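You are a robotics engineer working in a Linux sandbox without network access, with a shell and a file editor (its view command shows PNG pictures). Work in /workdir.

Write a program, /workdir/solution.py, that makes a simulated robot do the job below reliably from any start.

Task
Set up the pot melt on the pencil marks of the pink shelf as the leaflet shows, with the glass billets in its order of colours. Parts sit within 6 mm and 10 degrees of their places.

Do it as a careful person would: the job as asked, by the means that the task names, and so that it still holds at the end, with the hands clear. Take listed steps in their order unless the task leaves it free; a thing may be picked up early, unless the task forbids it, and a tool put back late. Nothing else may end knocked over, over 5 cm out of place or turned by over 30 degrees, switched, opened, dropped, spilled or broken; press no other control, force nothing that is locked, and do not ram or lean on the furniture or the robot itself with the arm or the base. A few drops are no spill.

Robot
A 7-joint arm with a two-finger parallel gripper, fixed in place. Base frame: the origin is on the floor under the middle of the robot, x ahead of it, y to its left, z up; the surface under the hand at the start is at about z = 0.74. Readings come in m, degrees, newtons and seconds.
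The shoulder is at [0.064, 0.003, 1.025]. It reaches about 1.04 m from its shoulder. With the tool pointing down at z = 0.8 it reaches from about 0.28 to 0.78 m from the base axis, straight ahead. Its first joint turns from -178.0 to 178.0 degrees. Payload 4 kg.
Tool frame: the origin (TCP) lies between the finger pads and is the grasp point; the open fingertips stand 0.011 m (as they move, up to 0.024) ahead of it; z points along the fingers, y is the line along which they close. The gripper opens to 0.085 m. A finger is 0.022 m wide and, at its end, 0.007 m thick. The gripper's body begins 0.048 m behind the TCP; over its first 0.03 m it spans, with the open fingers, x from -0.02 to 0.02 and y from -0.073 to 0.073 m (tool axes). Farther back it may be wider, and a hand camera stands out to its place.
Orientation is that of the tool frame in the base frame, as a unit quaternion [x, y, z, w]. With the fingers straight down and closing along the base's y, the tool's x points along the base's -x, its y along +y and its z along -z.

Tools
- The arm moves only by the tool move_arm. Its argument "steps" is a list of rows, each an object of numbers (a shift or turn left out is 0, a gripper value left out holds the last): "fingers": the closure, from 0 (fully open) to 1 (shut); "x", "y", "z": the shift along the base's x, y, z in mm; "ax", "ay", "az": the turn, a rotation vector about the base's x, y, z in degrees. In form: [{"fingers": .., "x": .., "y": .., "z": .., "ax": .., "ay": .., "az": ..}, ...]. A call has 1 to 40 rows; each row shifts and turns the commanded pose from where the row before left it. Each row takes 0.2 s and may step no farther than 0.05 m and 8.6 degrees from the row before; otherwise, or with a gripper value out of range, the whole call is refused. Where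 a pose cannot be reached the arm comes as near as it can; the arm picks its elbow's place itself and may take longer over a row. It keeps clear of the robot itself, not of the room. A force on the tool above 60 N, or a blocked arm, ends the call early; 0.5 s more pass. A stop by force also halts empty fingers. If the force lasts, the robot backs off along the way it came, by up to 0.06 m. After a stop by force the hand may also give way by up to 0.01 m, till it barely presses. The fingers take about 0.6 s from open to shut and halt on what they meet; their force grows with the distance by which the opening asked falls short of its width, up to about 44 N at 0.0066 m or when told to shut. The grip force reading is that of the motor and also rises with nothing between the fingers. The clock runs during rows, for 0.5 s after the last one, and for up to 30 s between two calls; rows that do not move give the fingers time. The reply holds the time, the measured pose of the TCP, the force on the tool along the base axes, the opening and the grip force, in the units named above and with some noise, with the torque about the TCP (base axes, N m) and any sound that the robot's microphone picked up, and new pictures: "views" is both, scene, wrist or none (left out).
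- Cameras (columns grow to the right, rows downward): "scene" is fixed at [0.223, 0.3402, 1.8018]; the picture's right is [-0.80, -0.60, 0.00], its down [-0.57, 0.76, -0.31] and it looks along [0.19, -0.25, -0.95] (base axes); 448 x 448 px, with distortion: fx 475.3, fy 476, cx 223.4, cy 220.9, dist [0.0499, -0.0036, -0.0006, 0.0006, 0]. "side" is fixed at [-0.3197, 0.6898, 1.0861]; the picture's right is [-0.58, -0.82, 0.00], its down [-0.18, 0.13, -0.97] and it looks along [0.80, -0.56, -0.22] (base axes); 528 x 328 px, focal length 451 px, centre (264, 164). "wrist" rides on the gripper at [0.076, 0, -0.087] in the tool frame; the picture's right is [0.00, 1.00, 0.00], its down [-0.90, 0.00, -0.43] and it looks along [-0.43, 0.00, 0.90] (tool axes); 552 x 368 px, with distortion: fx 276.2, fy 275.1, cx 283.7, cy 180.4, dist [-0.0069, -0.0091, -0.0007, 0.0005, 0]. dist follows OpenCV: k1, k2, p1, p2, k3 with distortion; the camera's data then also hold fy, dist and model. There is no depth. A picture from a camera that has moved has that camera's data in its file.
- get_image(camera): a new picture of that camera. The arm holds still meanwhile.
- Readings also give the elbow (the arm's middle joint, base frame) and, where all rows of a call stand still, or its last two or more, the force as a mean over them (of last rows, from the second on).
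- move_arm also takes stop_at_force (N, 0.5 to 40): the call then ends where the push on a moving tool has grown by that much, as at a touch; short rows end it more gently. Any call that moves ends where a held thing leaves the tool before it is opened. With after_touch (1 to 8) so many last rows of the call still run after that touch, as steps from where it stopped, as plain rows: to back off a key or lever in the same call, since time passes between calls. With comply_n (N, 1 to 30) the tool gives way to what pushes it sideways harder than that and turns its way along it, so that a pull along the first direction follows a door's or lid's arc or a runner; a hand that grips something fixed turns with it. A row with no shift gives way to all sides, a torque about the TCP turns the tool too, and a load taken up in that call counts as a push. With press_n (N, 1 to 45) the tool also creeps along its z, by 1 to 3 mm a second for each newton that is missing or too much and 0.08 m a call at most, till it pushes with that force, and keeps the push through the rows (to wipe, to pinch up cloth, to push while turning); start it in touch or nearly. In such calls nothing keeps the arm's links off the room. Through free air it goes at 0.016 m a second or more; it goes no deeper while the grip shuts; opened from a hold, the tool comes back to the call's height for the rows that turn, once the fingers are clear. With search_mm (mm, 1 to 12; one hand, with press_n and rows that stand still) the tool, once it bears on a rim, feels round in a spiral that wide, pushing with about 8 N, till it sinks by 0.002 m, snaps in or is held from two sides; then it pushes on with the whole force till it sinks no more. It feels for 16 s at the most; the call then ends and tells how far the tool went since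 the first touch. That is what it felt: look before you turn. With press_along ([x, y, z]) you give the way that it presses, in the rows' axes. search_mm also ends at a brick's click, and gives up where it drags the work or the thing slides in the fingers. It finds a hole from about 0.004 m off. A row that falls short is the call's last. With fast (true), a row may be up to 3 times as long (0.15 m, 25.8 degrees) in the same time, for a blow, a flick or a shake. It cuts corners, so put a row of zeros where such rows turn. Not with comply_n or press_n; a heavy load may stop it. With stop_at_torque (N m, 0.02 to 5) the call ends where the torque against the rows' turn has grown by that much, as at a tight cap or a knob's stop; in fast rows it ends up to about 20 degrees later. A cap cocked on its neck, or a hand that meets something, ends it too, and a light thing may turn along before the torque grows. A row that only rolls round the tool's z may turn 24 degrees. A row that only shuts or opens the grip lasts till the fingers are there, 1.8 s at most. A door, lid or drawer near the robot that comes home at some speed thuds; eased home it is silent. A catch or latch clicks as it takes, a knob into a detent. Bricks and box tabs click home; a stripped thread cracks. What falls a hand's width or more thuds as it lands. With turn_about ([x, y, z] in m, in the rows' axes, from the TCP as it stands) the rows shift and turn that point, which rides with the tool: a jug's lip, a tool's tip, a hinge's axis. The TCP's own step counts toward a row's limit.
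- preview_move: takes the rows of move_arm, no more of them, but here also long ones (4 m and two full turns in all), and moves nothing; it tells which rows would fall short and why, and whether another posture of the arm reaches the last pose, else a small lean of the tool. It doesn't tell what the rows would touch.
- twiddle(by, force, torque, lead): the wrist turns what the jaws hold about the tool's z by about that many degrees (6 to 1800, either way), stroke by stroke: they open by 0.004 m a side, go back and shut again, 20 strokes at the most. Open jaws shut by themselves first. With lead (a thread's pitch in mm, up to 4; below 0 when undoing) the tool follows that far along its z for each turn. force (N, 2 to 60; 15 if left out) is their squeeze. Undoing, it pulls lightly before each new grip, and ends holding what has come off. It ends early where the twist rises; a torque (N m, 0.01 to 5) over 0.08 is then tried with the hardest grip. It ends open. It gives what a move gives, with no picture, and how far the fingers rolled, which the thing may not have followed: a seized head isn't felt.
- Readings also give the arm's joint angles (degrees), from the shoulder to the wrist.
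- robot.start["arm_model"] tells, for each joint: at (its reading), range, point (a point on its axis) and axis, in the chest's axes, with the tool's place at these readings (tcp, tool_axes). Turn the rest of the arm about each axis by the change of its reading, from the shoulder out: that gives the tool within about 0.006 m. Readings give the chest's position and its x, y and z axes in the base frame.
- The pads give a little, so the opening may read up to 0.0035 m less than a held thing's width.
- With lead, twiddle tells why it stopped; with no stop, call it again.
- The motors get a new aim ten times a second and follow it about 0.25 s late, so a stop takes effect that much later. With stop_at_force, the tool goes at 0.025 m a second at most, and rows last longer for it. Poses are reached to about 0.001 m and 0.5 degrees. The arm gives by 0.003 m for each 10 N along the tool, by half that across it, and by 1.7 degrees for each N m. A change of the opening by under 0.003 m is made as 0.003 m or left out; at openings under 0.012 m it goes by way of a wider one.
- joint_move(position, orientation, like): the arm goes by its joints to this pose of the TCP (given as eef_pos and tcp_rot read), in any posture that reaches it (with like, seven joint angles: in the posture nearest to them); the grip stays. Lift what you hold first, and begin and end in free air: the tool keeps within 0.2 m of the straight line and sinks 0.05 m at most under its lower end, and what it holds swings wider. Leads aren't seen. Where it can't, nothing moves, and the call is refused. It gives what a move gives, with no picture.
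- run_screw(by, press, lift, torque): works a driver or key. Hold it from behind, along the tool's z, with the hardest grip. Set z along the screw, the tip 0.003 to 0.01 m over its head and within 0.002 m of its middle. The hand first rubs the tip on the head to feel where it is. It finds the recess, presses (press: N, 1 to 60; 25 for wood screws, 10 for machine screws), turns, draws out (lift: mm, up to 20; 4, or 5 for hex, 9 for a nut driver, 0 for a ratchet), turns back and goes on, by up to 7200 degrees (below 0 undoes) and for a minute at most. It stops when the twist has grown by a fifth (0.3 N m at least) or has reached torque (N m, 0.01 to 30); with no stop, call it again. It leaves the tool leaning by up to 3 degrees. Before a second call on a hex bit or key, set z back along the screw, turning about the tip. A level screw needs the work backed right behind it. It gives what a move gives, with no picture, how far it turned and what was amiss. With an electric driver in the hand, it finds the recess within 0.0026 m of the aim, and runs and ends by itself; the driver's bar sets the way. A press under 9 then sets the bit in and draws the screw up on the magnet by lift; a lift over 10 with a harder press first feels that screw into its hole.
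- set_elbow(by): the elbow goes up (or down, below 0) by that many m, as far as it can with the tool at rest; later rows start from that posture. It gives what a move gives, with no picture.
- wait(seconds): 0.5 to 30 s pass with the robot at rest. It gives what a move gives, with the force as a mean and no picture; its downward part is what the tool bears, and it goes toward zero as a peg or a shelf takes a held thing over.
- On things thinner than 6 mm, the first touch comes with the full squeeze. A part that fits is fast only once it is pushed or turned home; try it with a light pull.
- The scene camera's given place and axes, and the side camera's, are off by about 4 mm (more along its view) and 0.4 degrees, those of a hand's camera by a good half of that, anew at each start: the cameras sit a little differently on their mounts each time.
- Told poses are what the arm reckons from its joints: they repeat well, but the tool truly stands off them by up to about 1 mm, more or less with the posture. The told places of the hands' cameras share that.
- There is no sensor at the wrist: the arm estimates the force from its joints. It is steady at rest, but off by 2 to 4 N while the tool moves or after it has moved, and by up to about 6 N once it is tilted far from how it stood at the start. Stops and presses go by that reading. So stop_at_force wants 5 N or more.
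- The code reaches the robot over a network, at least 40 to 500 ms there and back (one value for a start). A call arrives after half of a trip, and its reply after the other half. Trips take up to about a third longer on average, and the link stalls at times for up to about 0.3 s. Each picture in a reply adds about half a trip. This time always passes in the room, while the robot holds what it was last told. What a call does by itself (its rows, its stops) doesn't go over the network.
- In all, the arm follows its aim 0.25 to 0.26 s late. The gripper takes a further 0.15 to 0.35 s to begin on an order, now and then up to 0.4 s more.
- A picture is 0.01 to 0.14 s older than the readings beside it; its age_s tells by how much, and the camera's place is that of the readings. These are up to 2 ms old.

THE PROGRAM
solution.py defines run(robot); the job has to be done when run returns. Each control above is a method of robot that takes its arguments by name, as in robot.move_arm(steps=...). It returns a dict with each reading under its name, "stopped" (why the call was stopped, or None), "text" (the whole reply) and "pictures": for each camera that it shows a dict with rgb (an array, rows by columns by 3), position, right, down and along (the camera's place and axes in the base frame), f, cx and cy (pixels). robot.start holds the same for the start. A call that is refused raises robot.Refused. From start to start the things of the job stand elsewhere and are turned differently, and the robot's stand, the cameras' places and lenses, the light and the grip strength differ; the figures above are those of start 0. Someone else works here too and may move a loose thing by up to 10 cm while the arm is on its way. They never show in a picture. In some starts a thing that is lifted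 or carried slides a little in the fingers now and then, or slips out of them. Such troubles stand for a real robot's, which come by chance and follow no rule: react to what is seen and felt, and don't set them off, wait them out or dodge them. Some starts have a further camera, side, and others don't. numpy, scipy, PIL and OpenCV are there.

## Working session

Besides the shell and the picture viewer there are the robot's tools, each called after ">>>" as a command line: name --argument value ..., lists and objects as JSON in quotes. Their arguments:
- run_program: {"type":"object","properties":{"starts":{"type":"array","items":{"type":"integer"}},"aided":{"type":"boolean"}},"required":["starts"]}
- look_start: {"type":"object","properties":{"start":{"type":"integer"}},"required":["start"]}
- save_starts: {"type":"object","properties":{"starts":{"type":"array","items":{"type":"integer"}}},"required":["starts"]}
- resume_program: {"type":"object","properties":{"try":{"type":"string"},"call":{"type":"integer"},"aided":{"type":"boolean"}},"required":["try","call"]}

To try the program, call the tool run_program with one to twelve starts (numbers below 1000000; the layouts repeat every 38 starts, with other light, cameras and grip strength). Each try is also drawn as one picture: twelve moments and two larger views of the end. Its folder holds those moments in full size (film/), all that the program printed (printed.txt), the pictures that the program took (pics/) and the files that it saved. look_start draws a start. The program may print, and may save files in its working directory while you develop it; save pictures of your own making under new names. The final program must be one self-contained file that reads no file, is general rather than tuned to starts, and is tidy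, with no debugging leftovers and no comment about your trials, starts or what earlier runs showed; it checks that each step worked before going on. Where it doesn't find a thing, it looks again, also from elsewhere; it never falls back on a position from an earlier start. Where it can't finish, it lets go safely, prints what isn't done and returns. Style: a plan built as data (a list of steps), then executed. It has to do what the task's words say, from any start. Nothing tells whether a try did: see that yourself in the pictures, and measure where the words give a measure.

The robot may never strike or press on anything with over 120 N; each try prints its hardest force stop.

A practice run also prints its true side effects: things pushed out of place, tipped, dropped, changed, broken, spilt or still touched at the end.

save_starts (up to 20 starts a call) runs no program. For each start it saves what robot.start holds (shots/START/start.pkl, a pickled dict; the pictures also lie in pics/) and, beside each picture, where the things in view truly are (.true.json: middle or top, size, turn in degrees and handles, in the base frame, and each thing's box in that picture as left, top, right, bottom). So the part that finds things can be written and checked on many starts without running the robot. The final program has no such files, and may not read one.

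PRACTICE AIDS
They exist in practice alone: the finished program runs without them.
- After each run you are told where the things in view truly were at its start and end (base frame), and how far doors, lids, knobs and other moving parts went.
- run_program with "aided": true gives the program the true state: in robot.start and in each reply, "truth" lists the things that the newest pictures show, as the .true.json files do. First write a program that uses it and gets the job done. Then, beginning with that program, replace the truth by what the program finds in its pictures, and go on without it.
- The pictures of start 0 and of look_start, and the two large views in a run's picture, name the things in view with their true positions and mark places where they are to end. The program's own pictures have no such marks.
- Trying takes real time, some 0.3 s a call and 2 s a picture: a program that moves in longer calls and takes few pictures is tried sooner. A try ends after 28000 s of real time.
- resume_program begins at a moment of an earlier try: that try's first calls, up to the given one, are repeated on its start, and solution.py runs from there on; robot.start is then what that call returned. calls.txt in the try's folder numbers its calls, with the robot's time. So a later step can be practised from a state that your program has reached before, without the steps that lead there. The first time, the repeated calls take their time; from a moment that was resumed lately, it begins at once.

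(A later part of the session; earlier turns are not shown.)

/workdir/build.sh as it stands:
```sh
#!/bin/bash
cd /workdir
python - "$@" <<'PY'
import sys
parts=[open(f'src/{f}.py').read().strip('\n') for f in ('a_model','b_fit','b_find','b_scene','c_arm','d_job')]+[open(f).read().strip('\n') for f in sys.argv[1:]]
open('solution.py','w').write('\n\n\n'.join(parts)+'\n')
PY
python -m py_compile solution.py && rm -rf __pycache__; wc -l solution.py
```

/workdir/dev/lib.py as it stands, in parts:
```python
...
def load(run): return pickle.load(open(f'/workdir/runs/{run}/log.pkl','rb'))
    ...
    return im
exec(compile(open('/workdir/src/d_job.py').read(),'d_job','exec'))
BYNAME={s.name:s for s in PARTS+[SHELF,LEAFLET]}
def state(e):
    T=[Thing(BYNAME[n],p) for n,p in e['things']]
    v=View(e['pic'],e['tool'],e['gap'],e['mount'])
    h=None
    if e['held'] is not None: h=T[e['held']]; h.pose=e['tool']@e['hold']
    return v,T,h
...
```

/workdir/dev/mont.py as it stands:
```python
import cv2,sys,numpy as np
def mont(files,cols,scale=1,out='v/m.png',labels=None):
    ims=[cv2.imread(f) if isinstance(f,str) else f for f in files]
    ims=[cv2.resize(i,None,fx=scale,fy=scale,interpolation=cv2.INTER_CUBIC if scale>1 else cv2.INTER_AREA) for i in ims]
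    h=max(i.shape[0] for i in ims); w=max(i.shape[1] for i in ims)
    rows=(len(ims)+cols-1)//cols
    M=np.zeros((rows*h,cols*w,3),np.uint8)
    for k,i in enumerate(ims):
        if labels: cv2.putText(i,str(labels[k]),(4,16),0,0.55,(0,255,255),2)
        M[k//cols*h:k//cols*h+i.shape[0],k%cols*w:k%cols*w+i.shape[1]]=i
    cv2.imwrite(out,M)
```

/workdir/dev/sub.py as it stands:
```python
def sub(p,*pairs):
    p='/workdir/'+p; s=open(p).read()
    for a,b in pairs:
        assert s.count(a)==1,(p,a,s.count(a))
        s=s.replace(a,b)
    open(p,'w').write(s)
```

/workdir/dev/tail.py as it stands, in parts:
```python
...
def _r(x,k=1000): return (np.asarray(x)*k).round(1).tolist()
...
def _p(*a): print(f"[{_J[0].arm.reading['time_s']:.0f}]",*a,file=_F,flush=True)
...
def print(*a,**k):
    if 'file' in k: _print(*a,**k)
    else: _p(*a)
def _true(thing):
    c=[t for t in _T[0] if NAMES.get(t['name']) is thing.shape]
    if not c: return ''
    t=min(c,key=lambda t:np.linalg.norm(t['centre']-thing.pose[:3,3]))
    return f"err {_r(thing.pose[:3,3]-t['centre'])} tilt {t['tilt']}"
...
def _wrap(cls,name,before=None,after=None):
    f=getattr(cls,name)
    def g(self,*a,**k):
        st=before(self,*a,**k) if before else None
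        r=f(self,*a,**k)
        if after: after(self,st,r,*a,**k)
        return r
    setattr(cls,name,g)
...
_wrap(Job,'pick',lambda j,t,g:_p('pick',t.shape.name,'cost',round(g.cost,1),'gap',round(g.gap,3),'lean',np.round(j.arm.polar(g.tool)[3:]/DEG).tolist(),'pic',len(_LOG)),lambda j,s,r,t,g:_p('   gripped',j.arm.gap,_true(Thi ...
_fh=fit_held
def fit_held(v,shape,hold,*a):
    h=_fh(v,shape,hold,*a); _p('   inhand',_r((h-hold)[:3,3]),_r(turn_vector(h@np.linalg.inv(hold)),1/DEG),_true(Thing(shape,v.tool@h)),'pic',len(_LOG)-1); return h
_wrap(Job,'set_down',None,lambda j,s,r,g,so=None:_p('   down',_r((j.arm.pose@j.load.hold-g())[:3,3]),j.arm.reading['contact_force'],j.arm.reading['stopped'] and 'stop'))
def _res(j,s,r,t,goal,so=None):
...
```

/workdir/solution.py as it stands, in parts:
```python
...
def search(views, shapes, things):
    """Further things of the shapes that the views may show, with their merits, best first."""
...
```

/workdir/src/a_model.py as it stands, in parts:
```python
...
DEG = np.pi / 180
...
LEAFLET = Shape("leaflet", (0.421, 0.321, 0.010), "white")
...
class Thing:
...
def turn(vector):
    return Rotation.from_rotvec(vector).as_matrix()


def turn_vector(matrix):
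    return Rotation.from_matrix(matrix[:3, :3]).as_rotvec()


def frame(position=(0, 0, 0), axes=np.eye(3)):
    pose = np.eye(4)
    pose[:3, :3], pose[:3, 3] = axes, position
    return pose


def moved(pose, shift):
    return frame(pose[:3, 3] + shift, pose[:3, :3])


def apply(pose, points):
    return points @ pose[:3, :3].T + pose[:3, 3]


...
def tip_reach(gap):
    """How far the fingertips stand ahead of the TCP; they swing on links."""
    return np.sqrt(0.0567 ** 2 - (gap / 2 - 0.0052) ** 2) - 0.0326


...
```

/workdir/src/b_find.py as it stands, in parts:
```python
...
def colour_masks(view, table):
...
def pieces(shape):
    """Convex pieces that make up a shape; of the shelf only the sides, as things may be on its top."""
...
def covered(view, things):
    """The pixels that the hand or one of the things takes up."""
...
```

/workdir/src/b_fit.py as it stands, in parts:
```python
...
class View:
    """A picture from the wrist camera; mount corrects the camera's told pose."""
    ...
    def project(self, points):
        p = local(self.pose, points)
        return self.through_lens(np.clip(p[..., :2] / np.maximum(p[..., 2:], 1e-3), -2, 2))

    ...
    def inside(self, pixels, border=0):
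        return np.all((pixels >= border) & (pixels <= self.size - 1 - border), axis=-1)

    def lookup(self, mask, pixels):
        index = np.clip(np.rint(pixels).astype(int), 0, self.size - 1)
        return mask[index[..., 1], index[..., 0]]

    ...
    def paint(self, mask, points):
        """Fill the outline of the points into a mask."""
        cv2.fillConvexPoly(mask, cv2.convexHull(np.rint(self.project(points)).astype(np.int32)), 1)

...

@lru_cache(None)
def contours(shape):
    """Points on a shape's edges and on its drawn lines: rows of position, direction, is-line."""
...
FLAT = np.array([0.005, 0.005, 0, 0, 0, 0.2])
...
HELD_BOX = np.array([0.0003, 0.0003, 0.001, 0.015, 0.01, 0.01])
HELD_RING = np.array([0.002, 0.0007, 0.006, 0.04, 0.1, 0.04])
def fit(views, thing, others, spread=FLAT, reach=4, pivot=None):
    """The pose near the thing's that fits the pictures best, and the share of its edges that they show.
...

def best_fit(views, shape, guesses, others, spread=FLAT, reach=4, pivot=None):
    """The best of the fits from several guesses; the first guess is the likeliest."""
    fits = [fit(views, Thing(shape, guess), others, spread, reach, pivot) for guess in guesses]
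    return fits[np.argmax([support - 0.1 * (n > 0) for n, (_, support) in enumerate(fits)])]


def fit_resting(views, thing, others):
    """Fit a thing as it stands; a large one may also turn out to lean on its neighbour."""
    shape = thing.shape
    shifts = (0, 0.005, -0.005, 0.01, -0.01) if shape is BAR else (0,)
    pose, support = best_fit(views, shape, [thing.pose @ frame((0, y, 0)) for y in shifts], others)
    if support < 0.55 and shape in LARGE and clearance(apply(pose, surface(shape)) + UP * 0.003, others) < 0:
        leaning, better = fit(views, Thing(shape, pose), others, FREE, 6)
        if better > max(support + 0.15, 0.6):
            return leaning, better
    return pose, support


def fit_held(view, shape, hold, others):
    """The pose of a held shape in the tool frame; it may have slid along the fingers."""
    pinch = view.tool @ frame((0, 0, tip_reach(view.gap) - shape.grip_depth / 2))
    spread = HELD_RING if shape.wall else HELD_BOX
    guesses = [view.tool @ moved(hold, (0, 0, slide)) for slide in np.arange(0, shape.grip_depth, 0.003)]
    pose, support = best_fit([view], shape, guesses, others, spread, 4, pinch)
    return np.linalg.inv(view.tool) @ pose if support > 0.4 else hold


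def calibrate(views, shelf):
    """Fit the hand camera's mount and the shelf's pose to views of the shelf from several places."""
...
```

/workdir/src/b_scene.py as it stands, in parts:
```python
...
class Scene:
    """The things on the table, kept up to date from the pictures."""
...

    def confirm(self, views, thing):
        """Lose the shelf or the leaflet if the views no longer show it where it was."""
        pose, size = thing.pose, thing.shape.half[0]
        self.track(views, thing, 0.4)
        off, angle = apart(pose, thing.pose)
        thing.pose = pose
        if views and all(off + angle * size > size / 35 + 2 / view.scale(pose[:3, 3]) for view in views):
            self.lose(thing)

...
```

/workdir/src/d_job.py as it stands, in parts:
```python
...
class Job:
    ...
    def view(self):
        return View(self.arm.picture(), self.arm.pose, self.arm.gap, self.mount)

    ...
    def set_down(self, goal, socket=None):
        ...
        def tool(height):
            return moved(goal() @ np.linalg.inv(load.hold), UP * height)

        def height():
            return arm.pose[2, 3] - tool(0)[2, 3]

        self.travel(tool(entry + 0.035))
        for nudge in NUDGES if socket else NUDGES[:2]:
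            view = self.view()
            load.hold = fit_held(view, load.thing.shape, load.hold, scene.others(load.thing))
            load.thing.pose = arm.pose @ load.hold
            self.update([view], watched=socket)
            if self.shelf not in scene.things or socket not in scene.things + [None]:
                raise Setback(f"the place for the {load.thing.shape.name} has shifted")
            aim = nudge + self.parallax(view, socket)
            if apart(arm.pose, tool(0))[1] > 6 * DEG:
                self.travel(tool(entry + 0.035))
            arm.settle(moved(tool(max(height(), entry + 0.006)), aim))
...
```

View /workdir/v/t42.png

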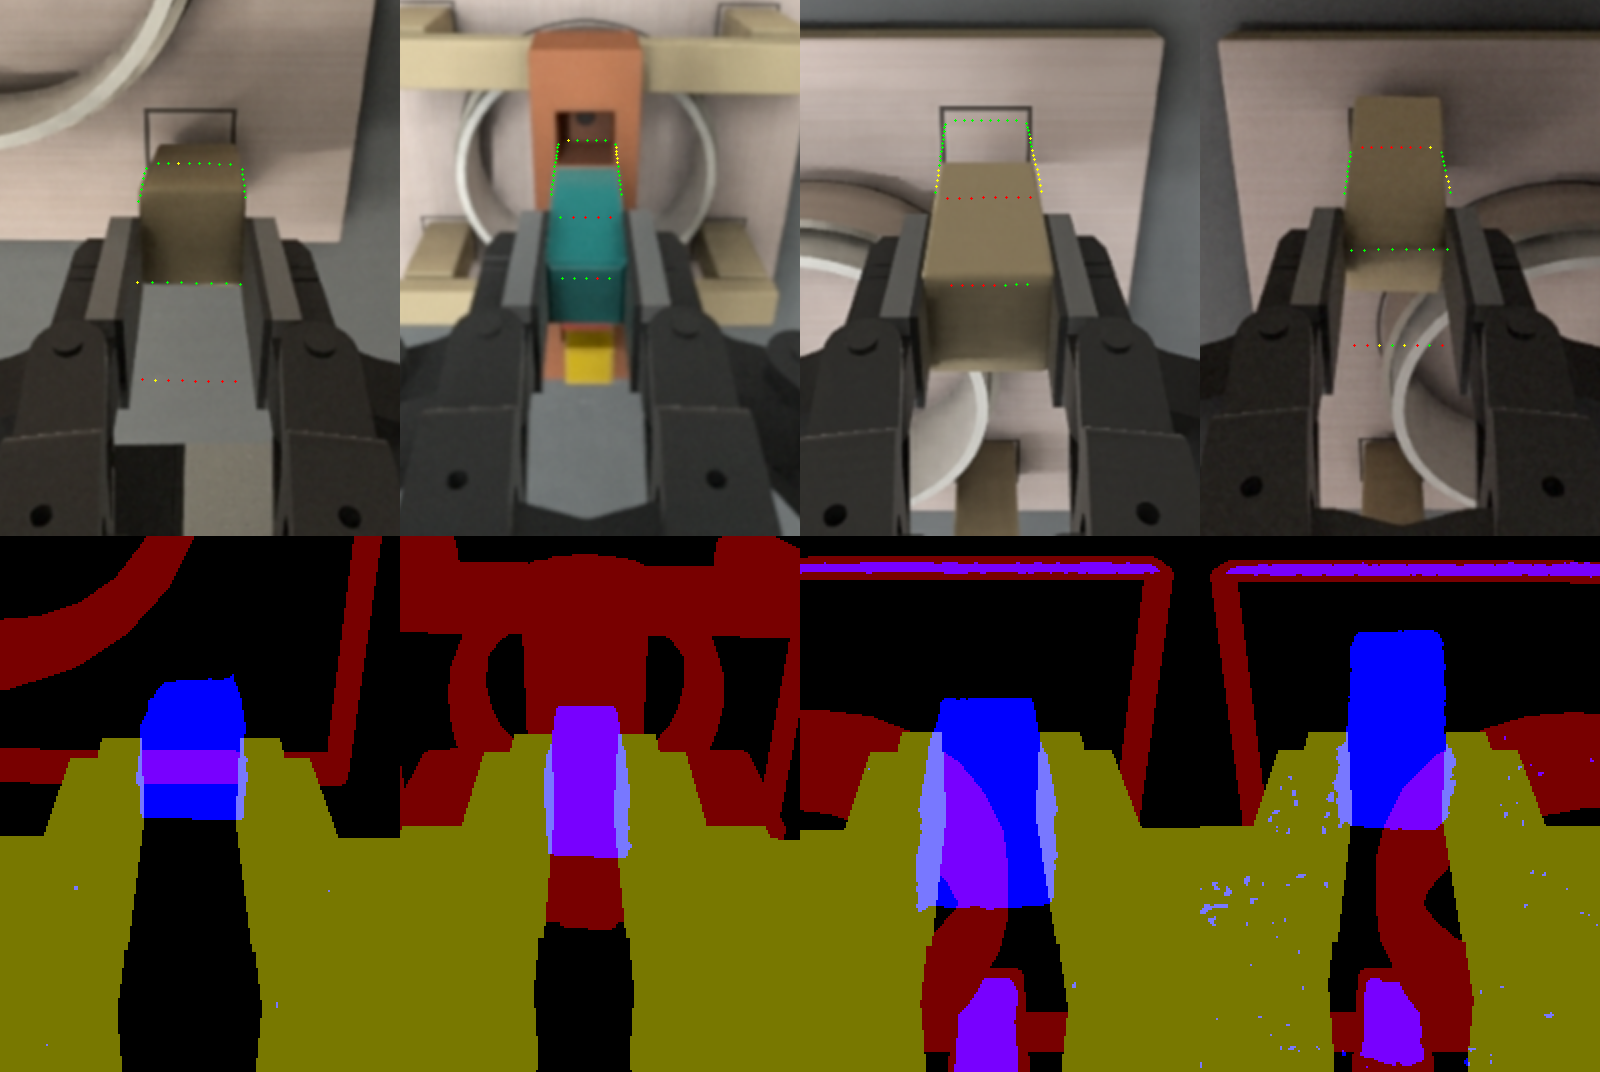

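```bash
cd /workdir/dev; cat > t43.py <<'E'
from lib import *
import collections
rows=pickle.load(open('/tmp/held.pkl','rb'))
out=[]
for r in rows[int(sys.argv[1])::2]:
    v,T,h=state(r['e']); shape=h.shape; hold=r['e']['hold']; others=[t for t in T if t is not h]
    if shape.wall: continue
    mask=colour_masks(v,r['e']['table'])[shape.colour]
    alike=covered(v,[t for t in others if t.shape.colour==shape.colour])
    hit,miss=mask&~alike,~mask&(v.hand==0)
    G=[]
    for swing in (0,9,-9,18,-18,27,-27):
        for slide in np.arange(0,shape.grip_depth,0.003):
            g=v.tool@frame(hold[:3,3]+(0,0,slide),turn((0,swing*DEG,0))@hold[:3,:3])
            m=np.zeros_like(v.hand); v.paint(m,apply(g,pieces(shape)[0])); m=m>0
            G.append((swing,slide,(hit&m).sum(),(miss&m).sum(),(m&(v.hand==0)).sum(),np.linalg.norm(g[:3,3]-r['t']['centre'])))
    out.append((r['run'],r['k'],shape.name,r['t']['tilt'],np.array(G)))
pickle.dump(out,open(f'/tmp/ov{sys.argv[1]}.pkl','wb'))
E
python t43.py 0 & python t43.py 1; wait
cat > t44.py <<'E'
import pickle,numpy as np,collections
O=pickle.load(open('/tmp/ov0.pkl','rb'))+pickle.load(open('/tmp/ov1.pkl','rb'))
S=collections.defaultdict(list)
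for run,k,name,tilt,G in sorted(O,key=lambda o:o[:2]):
    sc=(G[:,2]-G[:,3])/G[0,4]
    b=sc.argmax(); z=np.flatnonzero(G[:,0]==0); t=z[G[z,5].argmin()]
    S[name].append((sc[b],sc[b]-sc[t],G[b,3]/G[b,4]))
    if sc[b]-sc[t]>0.06 or G[t,1]>0.004: print(run,k,name,'tilt',tilt,'best',G[b,0],G[b,1].round(3),'%.2f'%sc[b],'missshare %.2f'%(G[b,3]/G[b,4]),'| true slide',G[t,1].round(3),'%.2f'%sc[t],'first %.2f'%sc[0])
for n,s in S.items(): s=np.array(s); print(n,len(s),'best',np.percentile(s[:,0],[0,5,50]).round(2),'deficit',np.percentile(s[:,1],[50,95,100]).round(2),'miss',np.percentile(s[:,2],[50,95,100]).round(2))
E
python t44.py
```

```text
010_start103 52 red billet tilt 0 best -9.0 0.0 0.12 missshare 0.43 | true slide 0.0 0.06 first 0.06
010_start104 57 red billet tilt 0 best 0.0 0.003 0.42 missshare 0.29 | true slide 0.0 0.35 first 0.35
010_start104 61 white billet tilt 0 best -9.0 0.0 0.11 missshare 0.40 | true slide 0.0 0.02 first 0.02
010_start105 25 prop tilt 12 best -18.0 0.024 0.55 missshare 0.05 | true slide 0.024 0.44 first 0.10
010_start105 26 prop tilt 13 best -18.0 0.024 0.55 missshare 0.05 | true slide 0.027 0.44 first 0.06
010_start105 27 prop tilt 12 best -18.0 0.024 0.57 missshare 0.02 | true slide 0.027 0.46 first 0.07
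010_start105 28 prop tilt 12 best -18.0 0.024 0.56 missshare 0.04 | true slide 0.027 0.46 first 0.06
010_start106 53 crucible tilt 0 best 0.0 0.006 0.85 missshare 0.05 | true slide 0.006 0.85 first 0.82
010_start106 61 red billet tilt 0 best 0.0 0.003 0.89 missshare 0.04 | true slide 0.0 0.83 first 0.83
010_start106 65 white billet tilt 0 best -9.0 0.0 0.47 missshare 0.02 | true slide 0.0 0.41 first 0.41
010_start107 54 red billet tilt 1 best -18.0 0.0 0.20 missshare 0.36 | true slide 0.0 0.07 first 0.07
010_start108 56 white billet tilt 6 best -9.0 0.0 0.48 missshare 0.02 | true slide 0.0 0.41 first 0.41
010_start108 115 red billet tilt 0 best 0.0 0.003 0.89 missshare 0.04 | true slide 0.0 0.82 first 0.82
010_start109 54 red billet tilt 0 best -9.0 0.0 0.19 missshare 0.39 | true slide 0.0 0.10 first 0.10
010_start109 62 teal billet tilt 0 best 0.0 0.003 0.91 missshare 0.03 | true slide 0.0 0.85 first 0.85
010_start110 64 red billet tilt 0 best -9.0 0.0 0.14 missshare 0.42 | true slide 0.0 0.04 first 0.04
011_start113 55 red billet tilt 1 best -9.0 0.0 0.19 missshare 0.39 | true slide 0.0 0.09 first 0.09
011_start115 58 white billet tilt 1 best -9.0 0.0 0.43 missshare 0.06 | true slide 0.0 0.37 first 0.37
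011_start115 62 teal billet tilt 0 best -9.0 0.0 0.85 missshare 0.01 | true slide 0.0 0.77 first 0.77
011_start116 53 red billet tilt 0 best -27.0 0.006 -0.09 missshare 0.58 | true slide 0.0 -0.31 first -0.31
011_start116 57 white billet tilt 0 best -18.0 0.0 0.06 missshare 0.45 | true slide 0.0 -0.12 first -0.12
011_start117 53 red billet tilt 0 best 0.0 0.003 0.86 missshare 0.06 | true slide 0.0 0.80 first 0.80
011_start118 64 white billet tilt 1 best -9.0 0.0 -0.06 missshare 0.54 | true slide 0.0 -0.16 first -0.16
011_start120 62 red billet tilt 1 best -9.0 0.0 0.17 missshare 0.40 | true slide 0.0 0.05 first 0.05
011_start121 59 red billet tilt 0 best -18.0 0.0 0.26 missshare 0.32 | true slide 0.0 0.13 first 0.13
012_start123 61 white billet tilt 0 best -18.0 0.0 -0.16 missshare 0.61 | true slide 0.0 -0.27 first -0.27
012_start125 56 white billet tilt 0 best -9.0 0.0 0.48 missshare 0.03 | true slide 0.0 0.42 first 0.42
012_start126 53 red billet tilt 0 best -18.0 0.0 0.17 missshare 0.38 | true slide 0.003 -0.02 first -0.06
012_start127 48 yellow billet tilt 0 best 0.0 0.003 0.86 missshare 0.06 | true slide 0.0 0.79 first 0.79
012_start127 56 white billet tilt 0 best -9.0 0.0 0.47 missshare 0.03 | true slide 0.0 0.40 first 0.40
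012_start127 60 teal billet tilt 0 best 0.0 0.006 0.86 missshare 0.04 | true slide 0.0 0.74 first 0.74
012_start130 58 red billet tilt 0 best -18.0 0.0 0.20 missshare 0.36 | true slide 0.0 0.03 first 0.03
012_start132 59 red billet tilt 1 best -18.0 0.0 0.17 missshare 0.38 | true slide 0.0 0.03 first 0.03
013_start124 52 red billet tilt 0 best -27.0 0.0 0.60 missshare 0.10 | true slide 0.0 0.53 first 0.53
013_start133 54 yellow billet tilt 0 best 0.0 0.003 0.93 missshare 0.02 | true slide 0.0 0.86 first 0.86
013_start133 58 red billet tilt 1 best -18.0 0.0 0.28 missshare 0.30 | true slide 0.0 0.15 first 0.15
013_start133 66 teal billet tilt 0 best 0.0 0.003 0.86 missshare 0.06 | true slide 0.0 0.79 first 0.79
013_start134 52 yellow billet tilt 2 best -9.0 0.009 0.74 missshare 0.03 | true slide 0.012 0.72 first 0.50
013_start134 60 white billet tilt 0 best -9.0 0.0 0.20 missshare 0.38 | true slide 0.0 0.12 first 0.12
013_start135 53 red billet tilt 0 best -9.0 0.0 0.29 missshare 0.33 | true slide 0.0 0.16 first 0.16
013_start135 61 teal billet tilt 1 best 0.0 0.006 0.85 missshare 0.05 | true slide 0.003 0.78 first 0.71
013_start136 52 red billet tilt 0 best -18.0 0.0 0.20 missshare 0.36 | true slide 0.0 0.06 first 0.06
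013_start136 56 white billet tilt 0 best -9.0 0.0 0.48 missshare 0.04 | true slide 0.0 0.41 first 0.41
013_start139 33 prop tilt 0 best 0.0 0.006 0.86 missshare 0.04 | true slide 0.006 0.86 first 0.78
013_start139 41 bridge bar tilt 0 best 0.0 0.003 0.55 missshare 0.03 | true slide 0.006 0.55 first 0.53
013_start139 57 red billet tilt 1 best -18.0 0.0 0.24 missshare 0.33 | true slide 0.003 0.05 first 0.01
013_start140 56 red billet tilt 1 best -9.0 0.0 0.24 missshare 0.36 | true slide 0.0 0.14 first 0.14
013_start140 60 white billet tilt 0 best -27.0 0.0 0.01 missshare 0.50 | true slide 0.0 -0.14 first -0.14
013_start143 48 yellow billet tilt 0 best -9.0 0.0 0.45 missshare 0.21 | true slide 0.0 0.29 first 0.29
013_start143 62 teal billet tilt 1 best 0.0 0.0 0.75 missshare 0.12 | true slide 0.003 0.65 first 0.75
014_start137 54 yellow billet tilt 1 best 0.0 0.003 0.87 missshare 0.05 | true slide 0.0 0.80 first 0.80
014_start137 58 red billet tilt 0 best -18.0 0.0 0.21 missshare 0.35 | true slide 0.0 0.09 first 0.09
014_start150 53 red billet tilt 1 best -9.0 0.0 0.15 missshare 0.41 | true slide 0.0 0.05 first 0.05
014_start157 60 teal billet tilt 0 best 0.0 0.003 0.91 missshare 0.02 | true slide 0.0 0.85 first 0.85
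014_start166 30 prop tilt 27 best 27.0 0.027 0.83 missshare 0.03 | true slide 0.027 0.73 first 0.22
014_start166 31 prop tilt 27 best 27.0 0.024 0.92 missshare 0.00 | true slide 0.021 0.78 first 0.41
014_start166 32 prop tilt 27 best 27.0 0.024 0.92 missshare 0.01 | true slide 0.018 0.77 first 0.38
014_start166 33 prop tilt 27 best 27.0 0.024 0.93 missshare 0.01 | true slide 0.018 0.79 first 0.41
014_start166 64 red billet tilt 0 best 0.0 0.006 0.79 missshare 0.08 | true slide 0.006 0.79 first 0.70
014_start166 68 white billet tilt 0 best -9.0 0.0 -0.05 missshare 0.40 | true slide 0.0 -0.16 first -0.16
prop 191 best [0.55 0.86 0.91] deficit [0.   0.03 0.15] miss [0.04 0.05 0.06]
bridge bar 90 best [0.52 0.54 0.58] deficit [0.   0.01 0.02] miss [0.02 0.04 0.06]
crucible 45 best [0.49 0.55 0.72] deficit [0.   0.   0.01] miss [0.14 0.22 0.25]
yellow billet 47 best [0.45 0.75 0.86] deficit [0.01 0.07 0.16] miss [0.05 0.11 0.22]
red billet 50 best [-0.09  0.08  0.65] deficit [0.04 0.18 0.22] miss [0.13 0.46 0.58]
white billet 44 best [-0.19 -0.12  0.13] deficit [0.05 0.11 0.18] miss [0.4  0.57 0.61]
teal billet 48 best [0.72 0.77 0.86] deficit [0.02 0.07 0.12] miss [0.05 0.11 0.14]
```

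```bash
cd /workdir/dev; cat > t43.py <<'E'
from lib import *
cv2.setNumThreads(1)
rows=pickle.load(open('/tmp/held.pkl','rb'))
out=[]
for r in rows[int(sys.argv[1])::2]:
    v,T,h=state(r['e']); shape=h.shape; hold=r['e']['hold']; others=[t for t in T if t is not h]
    if shape.wall: continue
    mask=colour_masks(v,r['e']['table'])[shape.colour]
    alike=covered(v,[t for t in others if t.shape.colour==shape.colour])
    hit,miss=mask&~alike,~mask&(v.hand==0)
    pinch = v.tool @ frame((0, 0, tip_reach(v.gap) - shape.grip_depth / 2))
    G=[]
    for swing in (0,13,-13,26,-26):
        for slide in np.arange(0,shape.grip_depth+0.002,0.003):
            g=v.tool@frame(hold[:3,3]+(0,0,slide),turn((0,swing*DEG,0))@hold[:3,:3])
            m=np.zeros_like(v.hand); v.paint(m,apply(g,pieces(shape)[0])); m=m>0
            p,s=fit([v],Thing(shape,g),others,HELD_BOX,4,pinch)
            tilt=np.arccos(np.abs(p[2,:3]).max())/DEG
            G.append((swing,slide,(hit&m).sum(),(miss&m).sum(),(m&(v.hand==0)).sum(),np.linalg.norm(p[:3,3]-r['t']['centre']),s,tilt,m.sum()))
    out.append((r['run'],r['k'],shape.name,r['t']['tilt'],np.array(G)))
pickle.dump(out,open(f'/tmp/ov{sys.argv[1]}.pkl','wb'))
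E
export OMP_NUM_THREADS=1 OPENBLAS_NUM_THREADS=1; time (python t43.py 0 & python t43.py 1; wait)
cat > t44.py <<'E'
import pickle,numpy as np,collections
O=sorted(pickle.load(open('/tmp/ov0.pkl','rb'))+pickle.load(open('/tmp/ov1.pkl','rb')),key=lambda o:o[:2])
for w,ps,pw in ((0,0.1,9),(1,0.1,0.15),(1,0.1,0.2),(1,0.15,0.2),(0.7,0.1,0.2),(0.7,0.1,0.15),(1,0.15,0.25)):
    E=[];bad=[]
    for run,k,name,tilt,G in O:
        sc=G[:,6]+w*(G[:,2]-G[:,3])/G[0,8]-ps*(np.arange(len(G))>0)-pw*(G[:,0]!=0)
        b=sc.argmax(); tl=min(tilt%90,90-tilt%90); E.append(G[b,5]*1000)
        if G[b,5]>0.007 or abs(G[b,7]-tl)>8: bad.append(f"{run[-3:]}/{k} {name} e{G[b,5]*1000:.0f} t{tl}/{G[b,7]:.0f}")
    print(w,ps,pw,np.percentile(E,[50,90,99]).round(1),bad)
E
python t44.py
```

```text
0 0.1 9 [ 1.3  3.5 19.7] ['105/25 prop e27 t12/1', '105/26 prop e27 t13/1', '105/27 prop e27 t12/1', '105/28 prop e28 t12/1', '115/62 teal billet e17 t0/1', '120/36 prop e27 t0/1', '166/30 prop e20 t27/0', '166/31 prop e20 t27/0', '166/32 prop e19 t27/0', '166/33 prop e19 t27/0']
1 0.1 0.15 [1.3 3.4 4.9] ['105/25 prop e4 t12/1']
1 0.1 0.2 [1.3 3.4 4.9] ['105/25 prop e4 t12/1', '105/26 prop e4 t13/1']
1 0.15 0.2 [1.3 3.1 4.9] ['105/25 prop e4 t12/1', '105/26 prop e4 t13/1']
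0.7 0.1 0.2 [1.3 3.3 5.1] ['105/25 prop e4 t12/1', '105/26 prop e4 t13/1', '105/28 prop e28 t12/1']
0.7 0.1 0.15 [1.3 3.3 5.1] ['105/25 prop e4 t12/1', '105/26 prop e4 t13/1']
1 0.15 0.25 [1.3 3.2 4.9] ['105/25 prop e4 t12/1', '105/26 prop e4 t13/1', '105/28 prop e28 t12/1']
real	2m29.893s
user	4m46.054s
sys	0m1.529s
```

```bash
cd /workdir; cp -r src /tmp/src_bak14; cd dev; cat sub.py; cat > /tmp/e.py <<'E'
import sys; sys.path.insert(0,'/workdir/dev')
from sub import sub
import os; os.chdir('/workdir')
sub('src/b_fit.py',
('''def best_fit(views, shape, guesses, others, spread=FLAT, reach=4, pivot=None):
    """The best of the fits from several guesses; the first guess is the likeliest."""
    fits = [fit(views, Thing(shape, guess), others, spread, reach, pivot) for guess in guesses]
    return fits[np.argmax([support - 0.1 * (n > 0) for n, (_, support) in enumerate(fits)])]
''','''def best_fit(views, shape, guesses, odds, others, spread=FLAT, pivot=None):
    """The best of the fits from several guesses; each guess's odds count toward the choice."""
    fits = [(fit(views, Thing(shape, guess), others, spread, 4, pivot), bonus)
            for guess, bonus in zip(guesses, odds) if bonus > max(odds) - 0.6]
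    return max(fits, key=lambda entry: entry[0][1] + entry[1])[0]
'''),
('''    pose, support = best_fit(views, shape, [thing.pose @ frame((0, y, 0)) for y in shifts], others)
''','''    guesses = [thing.pose @ frame((0, y, 0)) for y in shifts]
    pose, support = best_fit(views, shape, guesses, [-0.1 * bool(y) for y in shifts], others)
'''),
('''def fit_held(view, shape, hold, others):
    """The pose of a held shape in the tool frame; it may have slid along the fingers."""
    pinch = view.tool @ frame((0, 0, tip_reach(view.gap) - shape.grip_depth / 2))
    spread = HELD_RING if shape.wall else HELD_BOX
    guesses = [view.tool @ moved(hold, (0, 0, slide)) for slide in np.arange(0, shape.grip_depth, 0.003)]
    pose, support = best_fit([view], shape, guesses, others, spread, 4, pinch)
    return np.linalg.inv(view.tool) @ pose if support > 0.4 else hold


''',''))
sub('src/b_find.py',
('''@lru_cache(None)
def attitudes(shape):''','''def overlaps(view, shape, poses, others, table):
    """For each pose, how well a box in front of the other things would cover a patch of its colour."""
    mask = colour_masks(view, table)[shape.colour]
    alike = covered(view, [thing for thing in others if thing.shape.colour == shape.colour])
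    votes = np.where(mask, ~alike, -1 * (view.hand == 0))
    areas = [np.zeros_like(view.hand) for _ in poses]
    for area, pose in zip(areas, poses):
        view.paint(area, apply(pose, pieces(shape)[0]))
    return np.array([votes[area > 0].sum() for area in areas]) / max(areas[0].sum(), 1)


@lru_cache(None)
def attitudes(shape):'''))
sub('src/b_scene.py',
('''    def confirm(self, views, thing):''','''    def in_hand(self, view, thing, hold):
        """The pose of a held thing in the tool frame; it may have slid along the fingers, and swung."""
        shape, others = thing.shape, self.others(thing)
        swings = (0,) if shape.wall else (0, 9, -9, 18, -18, 27, -27)
        slips = list(itertools.product(swings, np.arange(0, shape.grip_depth, 0.003)))
        guesses = [view.tool @ frame(hold[:3, 3] + (0, 0, slide), turn((0, swing * DEG, 0)) @ hold[:3, :3])
                   for swing, slide in slips]
        odds = np.array([-0.28 if swing else -0.1 if slide else 0.0 for swing, slide in slips])
        if not shape.wall:
            odds += overlaps(view, shape, guesses, others, self.table)
        pinch = view.tool @ frame((0, 0, tip_reach(view.gap) - shape.grip_depth / 2))
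        pose, support = best_fit([view], shape, guesses, odds, others, HELD_RING if shape.wall else HELD_BOX, pinch)
        return np.linalg.inv(view.tool) @ pose if support > 0.4 else hold

    def confirm(self, views, thing):'''))
sub('src/d_job.py',
('load.hold = fit_held(view, load.thing.shape, load.hold, scene.others(load.thing))','load.hold = scene.in_hand(view, load.thing, load.hold)'))
sub('dev/tail.py',
('''_fh=fit_held
def fit_held(v,shape,hold,*a):
    h=_fh(v,shape,hold,*a); _p('   inhand',_r((h-hold)[:3,3]),_r(turn_vector(h@np.linalg.inv(hold)),1/DEG),_true(Thing(shape,v.tool@h)),'pic',len(_LOG)-1); return h
''','''_wrap(Scene,'in_hand',None,lambda s,st,h,v,t,hold:_p('   inhand',_r((h-hold)[:3,3]),_r(turn_vector(h@np.linalg.inv(hold)),1/DEG),_true(Thing(t.shape,v.tool@h)),'pic',len(_LOG)-1))
'''))
E
python /tmp/e.py; grep -n "best_fit\|fit_held" ../src/*.py
cat > t45.py <<'E'
from lib import *
cv2.setNumThreads(1)
rows=pickle.load(open('/tmp/held.pkl','rb')); E=[]; t0=time.time()
for r in rows[int(sys.argv[1])::2]:
    v,T,h=state(r['e']); sc=Scene(); sc.things=T; sc.table=r['e']['table']
    p=v.tool@sc.in_hand(v,h,r['e']['hold']); err=(p[:3,3]-r['t']['centre'])*1000
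    tilt=np.arccos(np.abs(p[2,:3]).max())/DEG; tl=r['t']['tilt']; tl=min(tl%90,90-tl%90); E.append(np.linalg.norm(err))
    if np.linalg.norm(err)>5.5 or abs(tilt-tl)>5 or tl>8: print(r['run'],r['k'],h.shape.name,err.round(1),'tilt',tl,round(tilt))
print(np.percentile(E,[50,90,99,100]).round(1),(time.time()-t0)/len(E))
E
export OMP_NUM_THREADS=1 OPENBLAS_NUM_THREADS=1; python t45.py 0 & python t45.py 1; wait
```

```text
def sub(p,*pairs):
    p='/workdir/'+p; s=open(p).read()
    for a,b in pairs:
        assert s.count(a)==1,(p,a,s.count(a))
        s=s.replace(a,b)
    open(p,'w').write(s)
../src/b_fit.py:244:def best_fit(views, shape, guesses, odds, others, spread=FLAT, pivot=None):
../src/b_fit.py:256:    pose, support = best_fit(views, shape, guesses, [-0.1 * bool(y) for y in shifts], others)
../src/b_scene.py:61:        pose, support = best_fit([view], shape, guesses, odds, others, HELD_RING if shape.wall else HELD_BOX, pinch)
010_start105 26 prop [ 0.6 -0.7  3.6] tilt 13 1
010_start105 28 prop [ 0.2 -0.5  4. ] tilt 12 10
014_start166 31 prop [-1.1 -0.9 -2.3] tilt 27 27
014_start166 33 prop [ 1.7 -0.8 -2.6] tilt 27 28
[1.2 2.7 4.4 5.2] 0.5100595718854434
010_start105 25 prop [ 1.1  0.7 -3.6] tilt 12 1
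010_start105 27 prop [0.3 0.  4.1] tilt 12 10
010_start109 62 teal billet [-1.8 -0.4 -5.2] tilt 0 1
014_start166 30 prop [-0.6 -1.1 -1.7] tilt 27 28
014_start166 32 prop [ 0.6 -0.6 -2.7] tilt 27 28
[1.3 3.3 4.9 5.6] 0.5249129433136481
```

```bash
cd /workdir/dev; cat > t46.py <<'E'
from lib import *
L=load('014_start137')
print([(k,e['tag']) for k,e in enumerate(L[:16])])
best=None
for k,e in enumerate(L[:14]):
    v,T,h=state(e)
    lf=[t for t in state(L[14])[1] if t.shape is LEAFLET][0]
    v=View(e['pic'],e['tool'],e['gap'],L[14]['mount'])
    X,Y=np.meshgrid(np.linspace(-.2105,.2105,1263),np.linspace(.1605,-.1605,963))
    P=apply(lf.pose,np.stack([X,Y,X*0+0.005],-1)); px=v.project(P)
    ins=v.inside(px)&(v.lookup(v.hand,px)==0)
    im=cv2.remap(e['pic']['rgb'],px.astype(np.float32),None,cv2.INTER_CUBIC)
    sc=np.linalg.norm(px[:,1:]-px[:,:-1],axis=2); sc=np.c_[sc,sc[:,-1]]; sy=np.linalg.norm(px[1:]-px[:-1],axis=2); sy=np.r_[sy,sy[-1:]]
    q=np.where(ins,sc*sy,0)
    if best is None: best,Q=im.copy(),q
    else: m=q>Q; best[m]=im[m]; Q=np.maximum(Q,q)
cv2.imwrite('/workdir/v/t46.png',(255*(best[...,::-1]/255.)**0.7).astype(np.uint8))
E
python t46.py; ls ../v | head -80
```

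```text
[(0, 'views_from'), (1, 'views_from'), (2, 'views_from'), (3, 'views_from'), (4, 'views_from'), (5, 'views_from'), (6, 'views_from'), (7, 'views_from'), (8, 'views_from'), (9, 'views_from'), (10, 'views_from'), (11, 'views_from'), (12, 'pick'), (13, 'pick'), (14, 'set_down'), (15, 'transfer')]
a.png
b.png
c.png
m1.png
m2.png
m3.png
t40.png
t42.png
t46.png
```

View /workdir/v/t46.png

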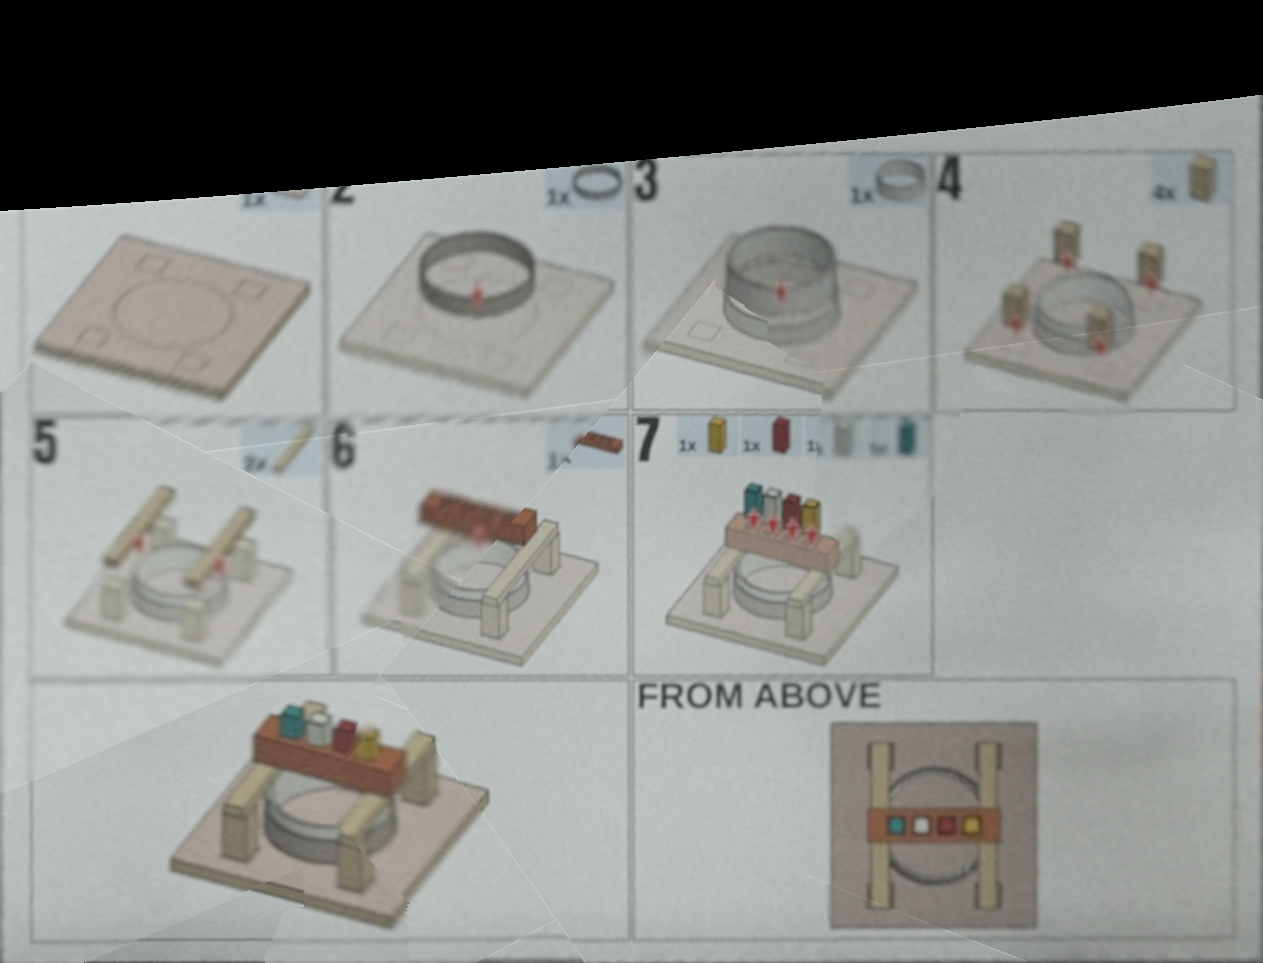

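```bash
cd /workdir; ./build.sh; cat > dev/lint.py <<'E'
import ast,re,collections
s=open('/workdir/solution.py').read(); t=ast.parse(s)
words=collections.Counter(re.findall(r'[A-Za-z_]\w*',s))
for n in ast.walk(t):
    names=[]
    if isinstance(n,(ast.FunctionDef,ast.ClassDef)): names=[n.name]
    if isinstance(n,(ast.Import,ast.ImportFrom)): names=[a.asname or a.name for a in n.names]
    if isinstance(n,ast.Name) and isinstance(n.ctx,ast.Store): names=[n.id]
    if isinstance(n,ast.Attribute) and isinstance(n.ctx,ast.Store): names=[n.attr]
    for x in names:
        if words[x]<2: print('unused',x,n.lineno)
    if isinstance(n,ast.FunctionDef):
        used={m.id for m in ast.walk(n) if isinstance(m,ast.Name) and isinstance(m.ctx,ast.Load)}
        st={m.id for m in ast.walk(n) if isinstance(m,ast.Name) and isinstance(m.ctx,ast.Store)}|{a.arg for a in n.args.args}
        for x in st-used-{'_','self'}: print('unused local',n.name,x)
for i,l in enumerate(s.split('\n'),1):
    if len(l)>116: print(i,len(l))
print([l for l in s.split('\n') if re.search(r'trial|start \d|truth|debug|TODO|earlier|open\(',l)])
E
python dev/lint.py; grep -n '#' solution.py | grep -v -- '-----' | cut -c1-150; ./build.sh dev/tail.py
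```

```text
1473 solution.py
unused wrap 132
unused run 1471
unused local box_places count
399 117
1082 119
1206 120
1240 119
1281 120
['    def is_open(self):', '    def in_the_open(self, view, thing):', '                        and any(self.in_the_open(view, thing) for view in views):', '            if lost in scene.lost and step.shape.size == lost.shape.size and step.is_open():', '            for thing in self.scene.all(step.shape) if step.is_open() else ():']
35:    grip_depth: float = 0.0   # how far below its top the fingertips go
36:    wall: float = 0.0         # wall thickness of a ring; 0 for a box
37:    wells: tuple = ()         # places of the square wells along its x
48:PLAN_VIEW, PLAN_SCALE = (0.101, -0.115, 0.005), 0.3   # the leaflet's picture "from above"
75:    place: tuple              # middle of its underside, from the middle of the shelf's top
76:    socket: "Step" = None     # the step whose part it goes into
77:    part: Thing = None        # the thing that has been set there
171:    if shape is LEAFLET:   # with the stand behind the board
247:HAND_BOXES = [((-0.020, -0.073, -0.100), (0.020, 0.073, -0.048)),    # body with the knuckles
248:              ((-0.054, -0.020, -0.124), (-0.020, 0.020, -0.084)),   # plug
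249:              ((0.040, -0.046, -0.165), (0.100, 0.046, -0.084)),     # camera
250:              ((-0.044, -0.044, -0.355), (0.044, 0.044, -0.100))]    # wrist
331:        if held:   # between the pads, only what lies in front of the point hides it
410:    slope: np.ndarray         # pixels across the edge for each m that the point moves
411:    offset: np.ndarray        # pixels from the point to the edge
412:    weight: np.ndarray        # 0 where there is no edge
413:    share: float              # how much of the shape's outline is in sight
414:    votes: np.ndarray = None  # how much each point counts toward the support
456:    if thing.shape is BAR or held and not thing.shape.wall:   # only its few short edges show a shift along it
478:# How far a pose may be off: shifts along and turns about three axes.
580:    if shape is LEAFLET:   # with its foot
683:                if shape is SHELF:   # its marks, unlike its outline, do not repeat at a quarter turn
755:        spread = 4 * (FLAT + LEVEL if shape is SHELF else FLAT)   # the shelf is sought before the mount is known
780:        self.lost = []        # the things that have gone missing, as they were last seen
781:        self.table = None     # its tint
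860:RELEASE = 0.008           # how much the fingers open to let go
1006:    tool: np.ndarray          # the tool's pose at the part
1007:    hold: np.ndarray          # the part's pose in the tool frame, once the pads have squared it up
1008:    width: float              # of the part between the pads
1009:    skew: float               # the angle between the pads and the part's faces as they close
1011:    gap: float = 0.0          # the opening on the way down
1095:HIGH_Z = 1.12             # for the TCP: clear of the leaflet
1096:CARRY_Z = 0.805           # for the lowest point of the hand and its load: clear of loose parts
1097:ACCEPT, KEEP, ASKEW = 0.003, 0.0045, 7 * DEG   # how far a part may seem off: when just set, later, in its turn
1106:    hold: np.ndarray          # the thing's pose in the tool frame
1107:    origin: np.ndarray        # where it was taken from
1115:        self.right = None     # the direction in which the leaflet's left-to-right runs on the shelf
1116:        self.spots = []       # where the parts stood at first
1119:    # ---- moving
1147:    # ---- looking
1235:        for lost, step in itertools.product(scene.lost, self.plan):   # it may have dropped into a place
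1240:                    if support > (0.72 if thing.shape.wall else 0.6):   # an empty ring shows many of the liner's edges
1243:    # ---- the plan
1313:    # ---- handling a part
1385:            if nudge.any() and height() > entry + 0.006:   # it does not sit in the fingers as it seems to
1421:    # ---- the whole
1525 solution.py
```

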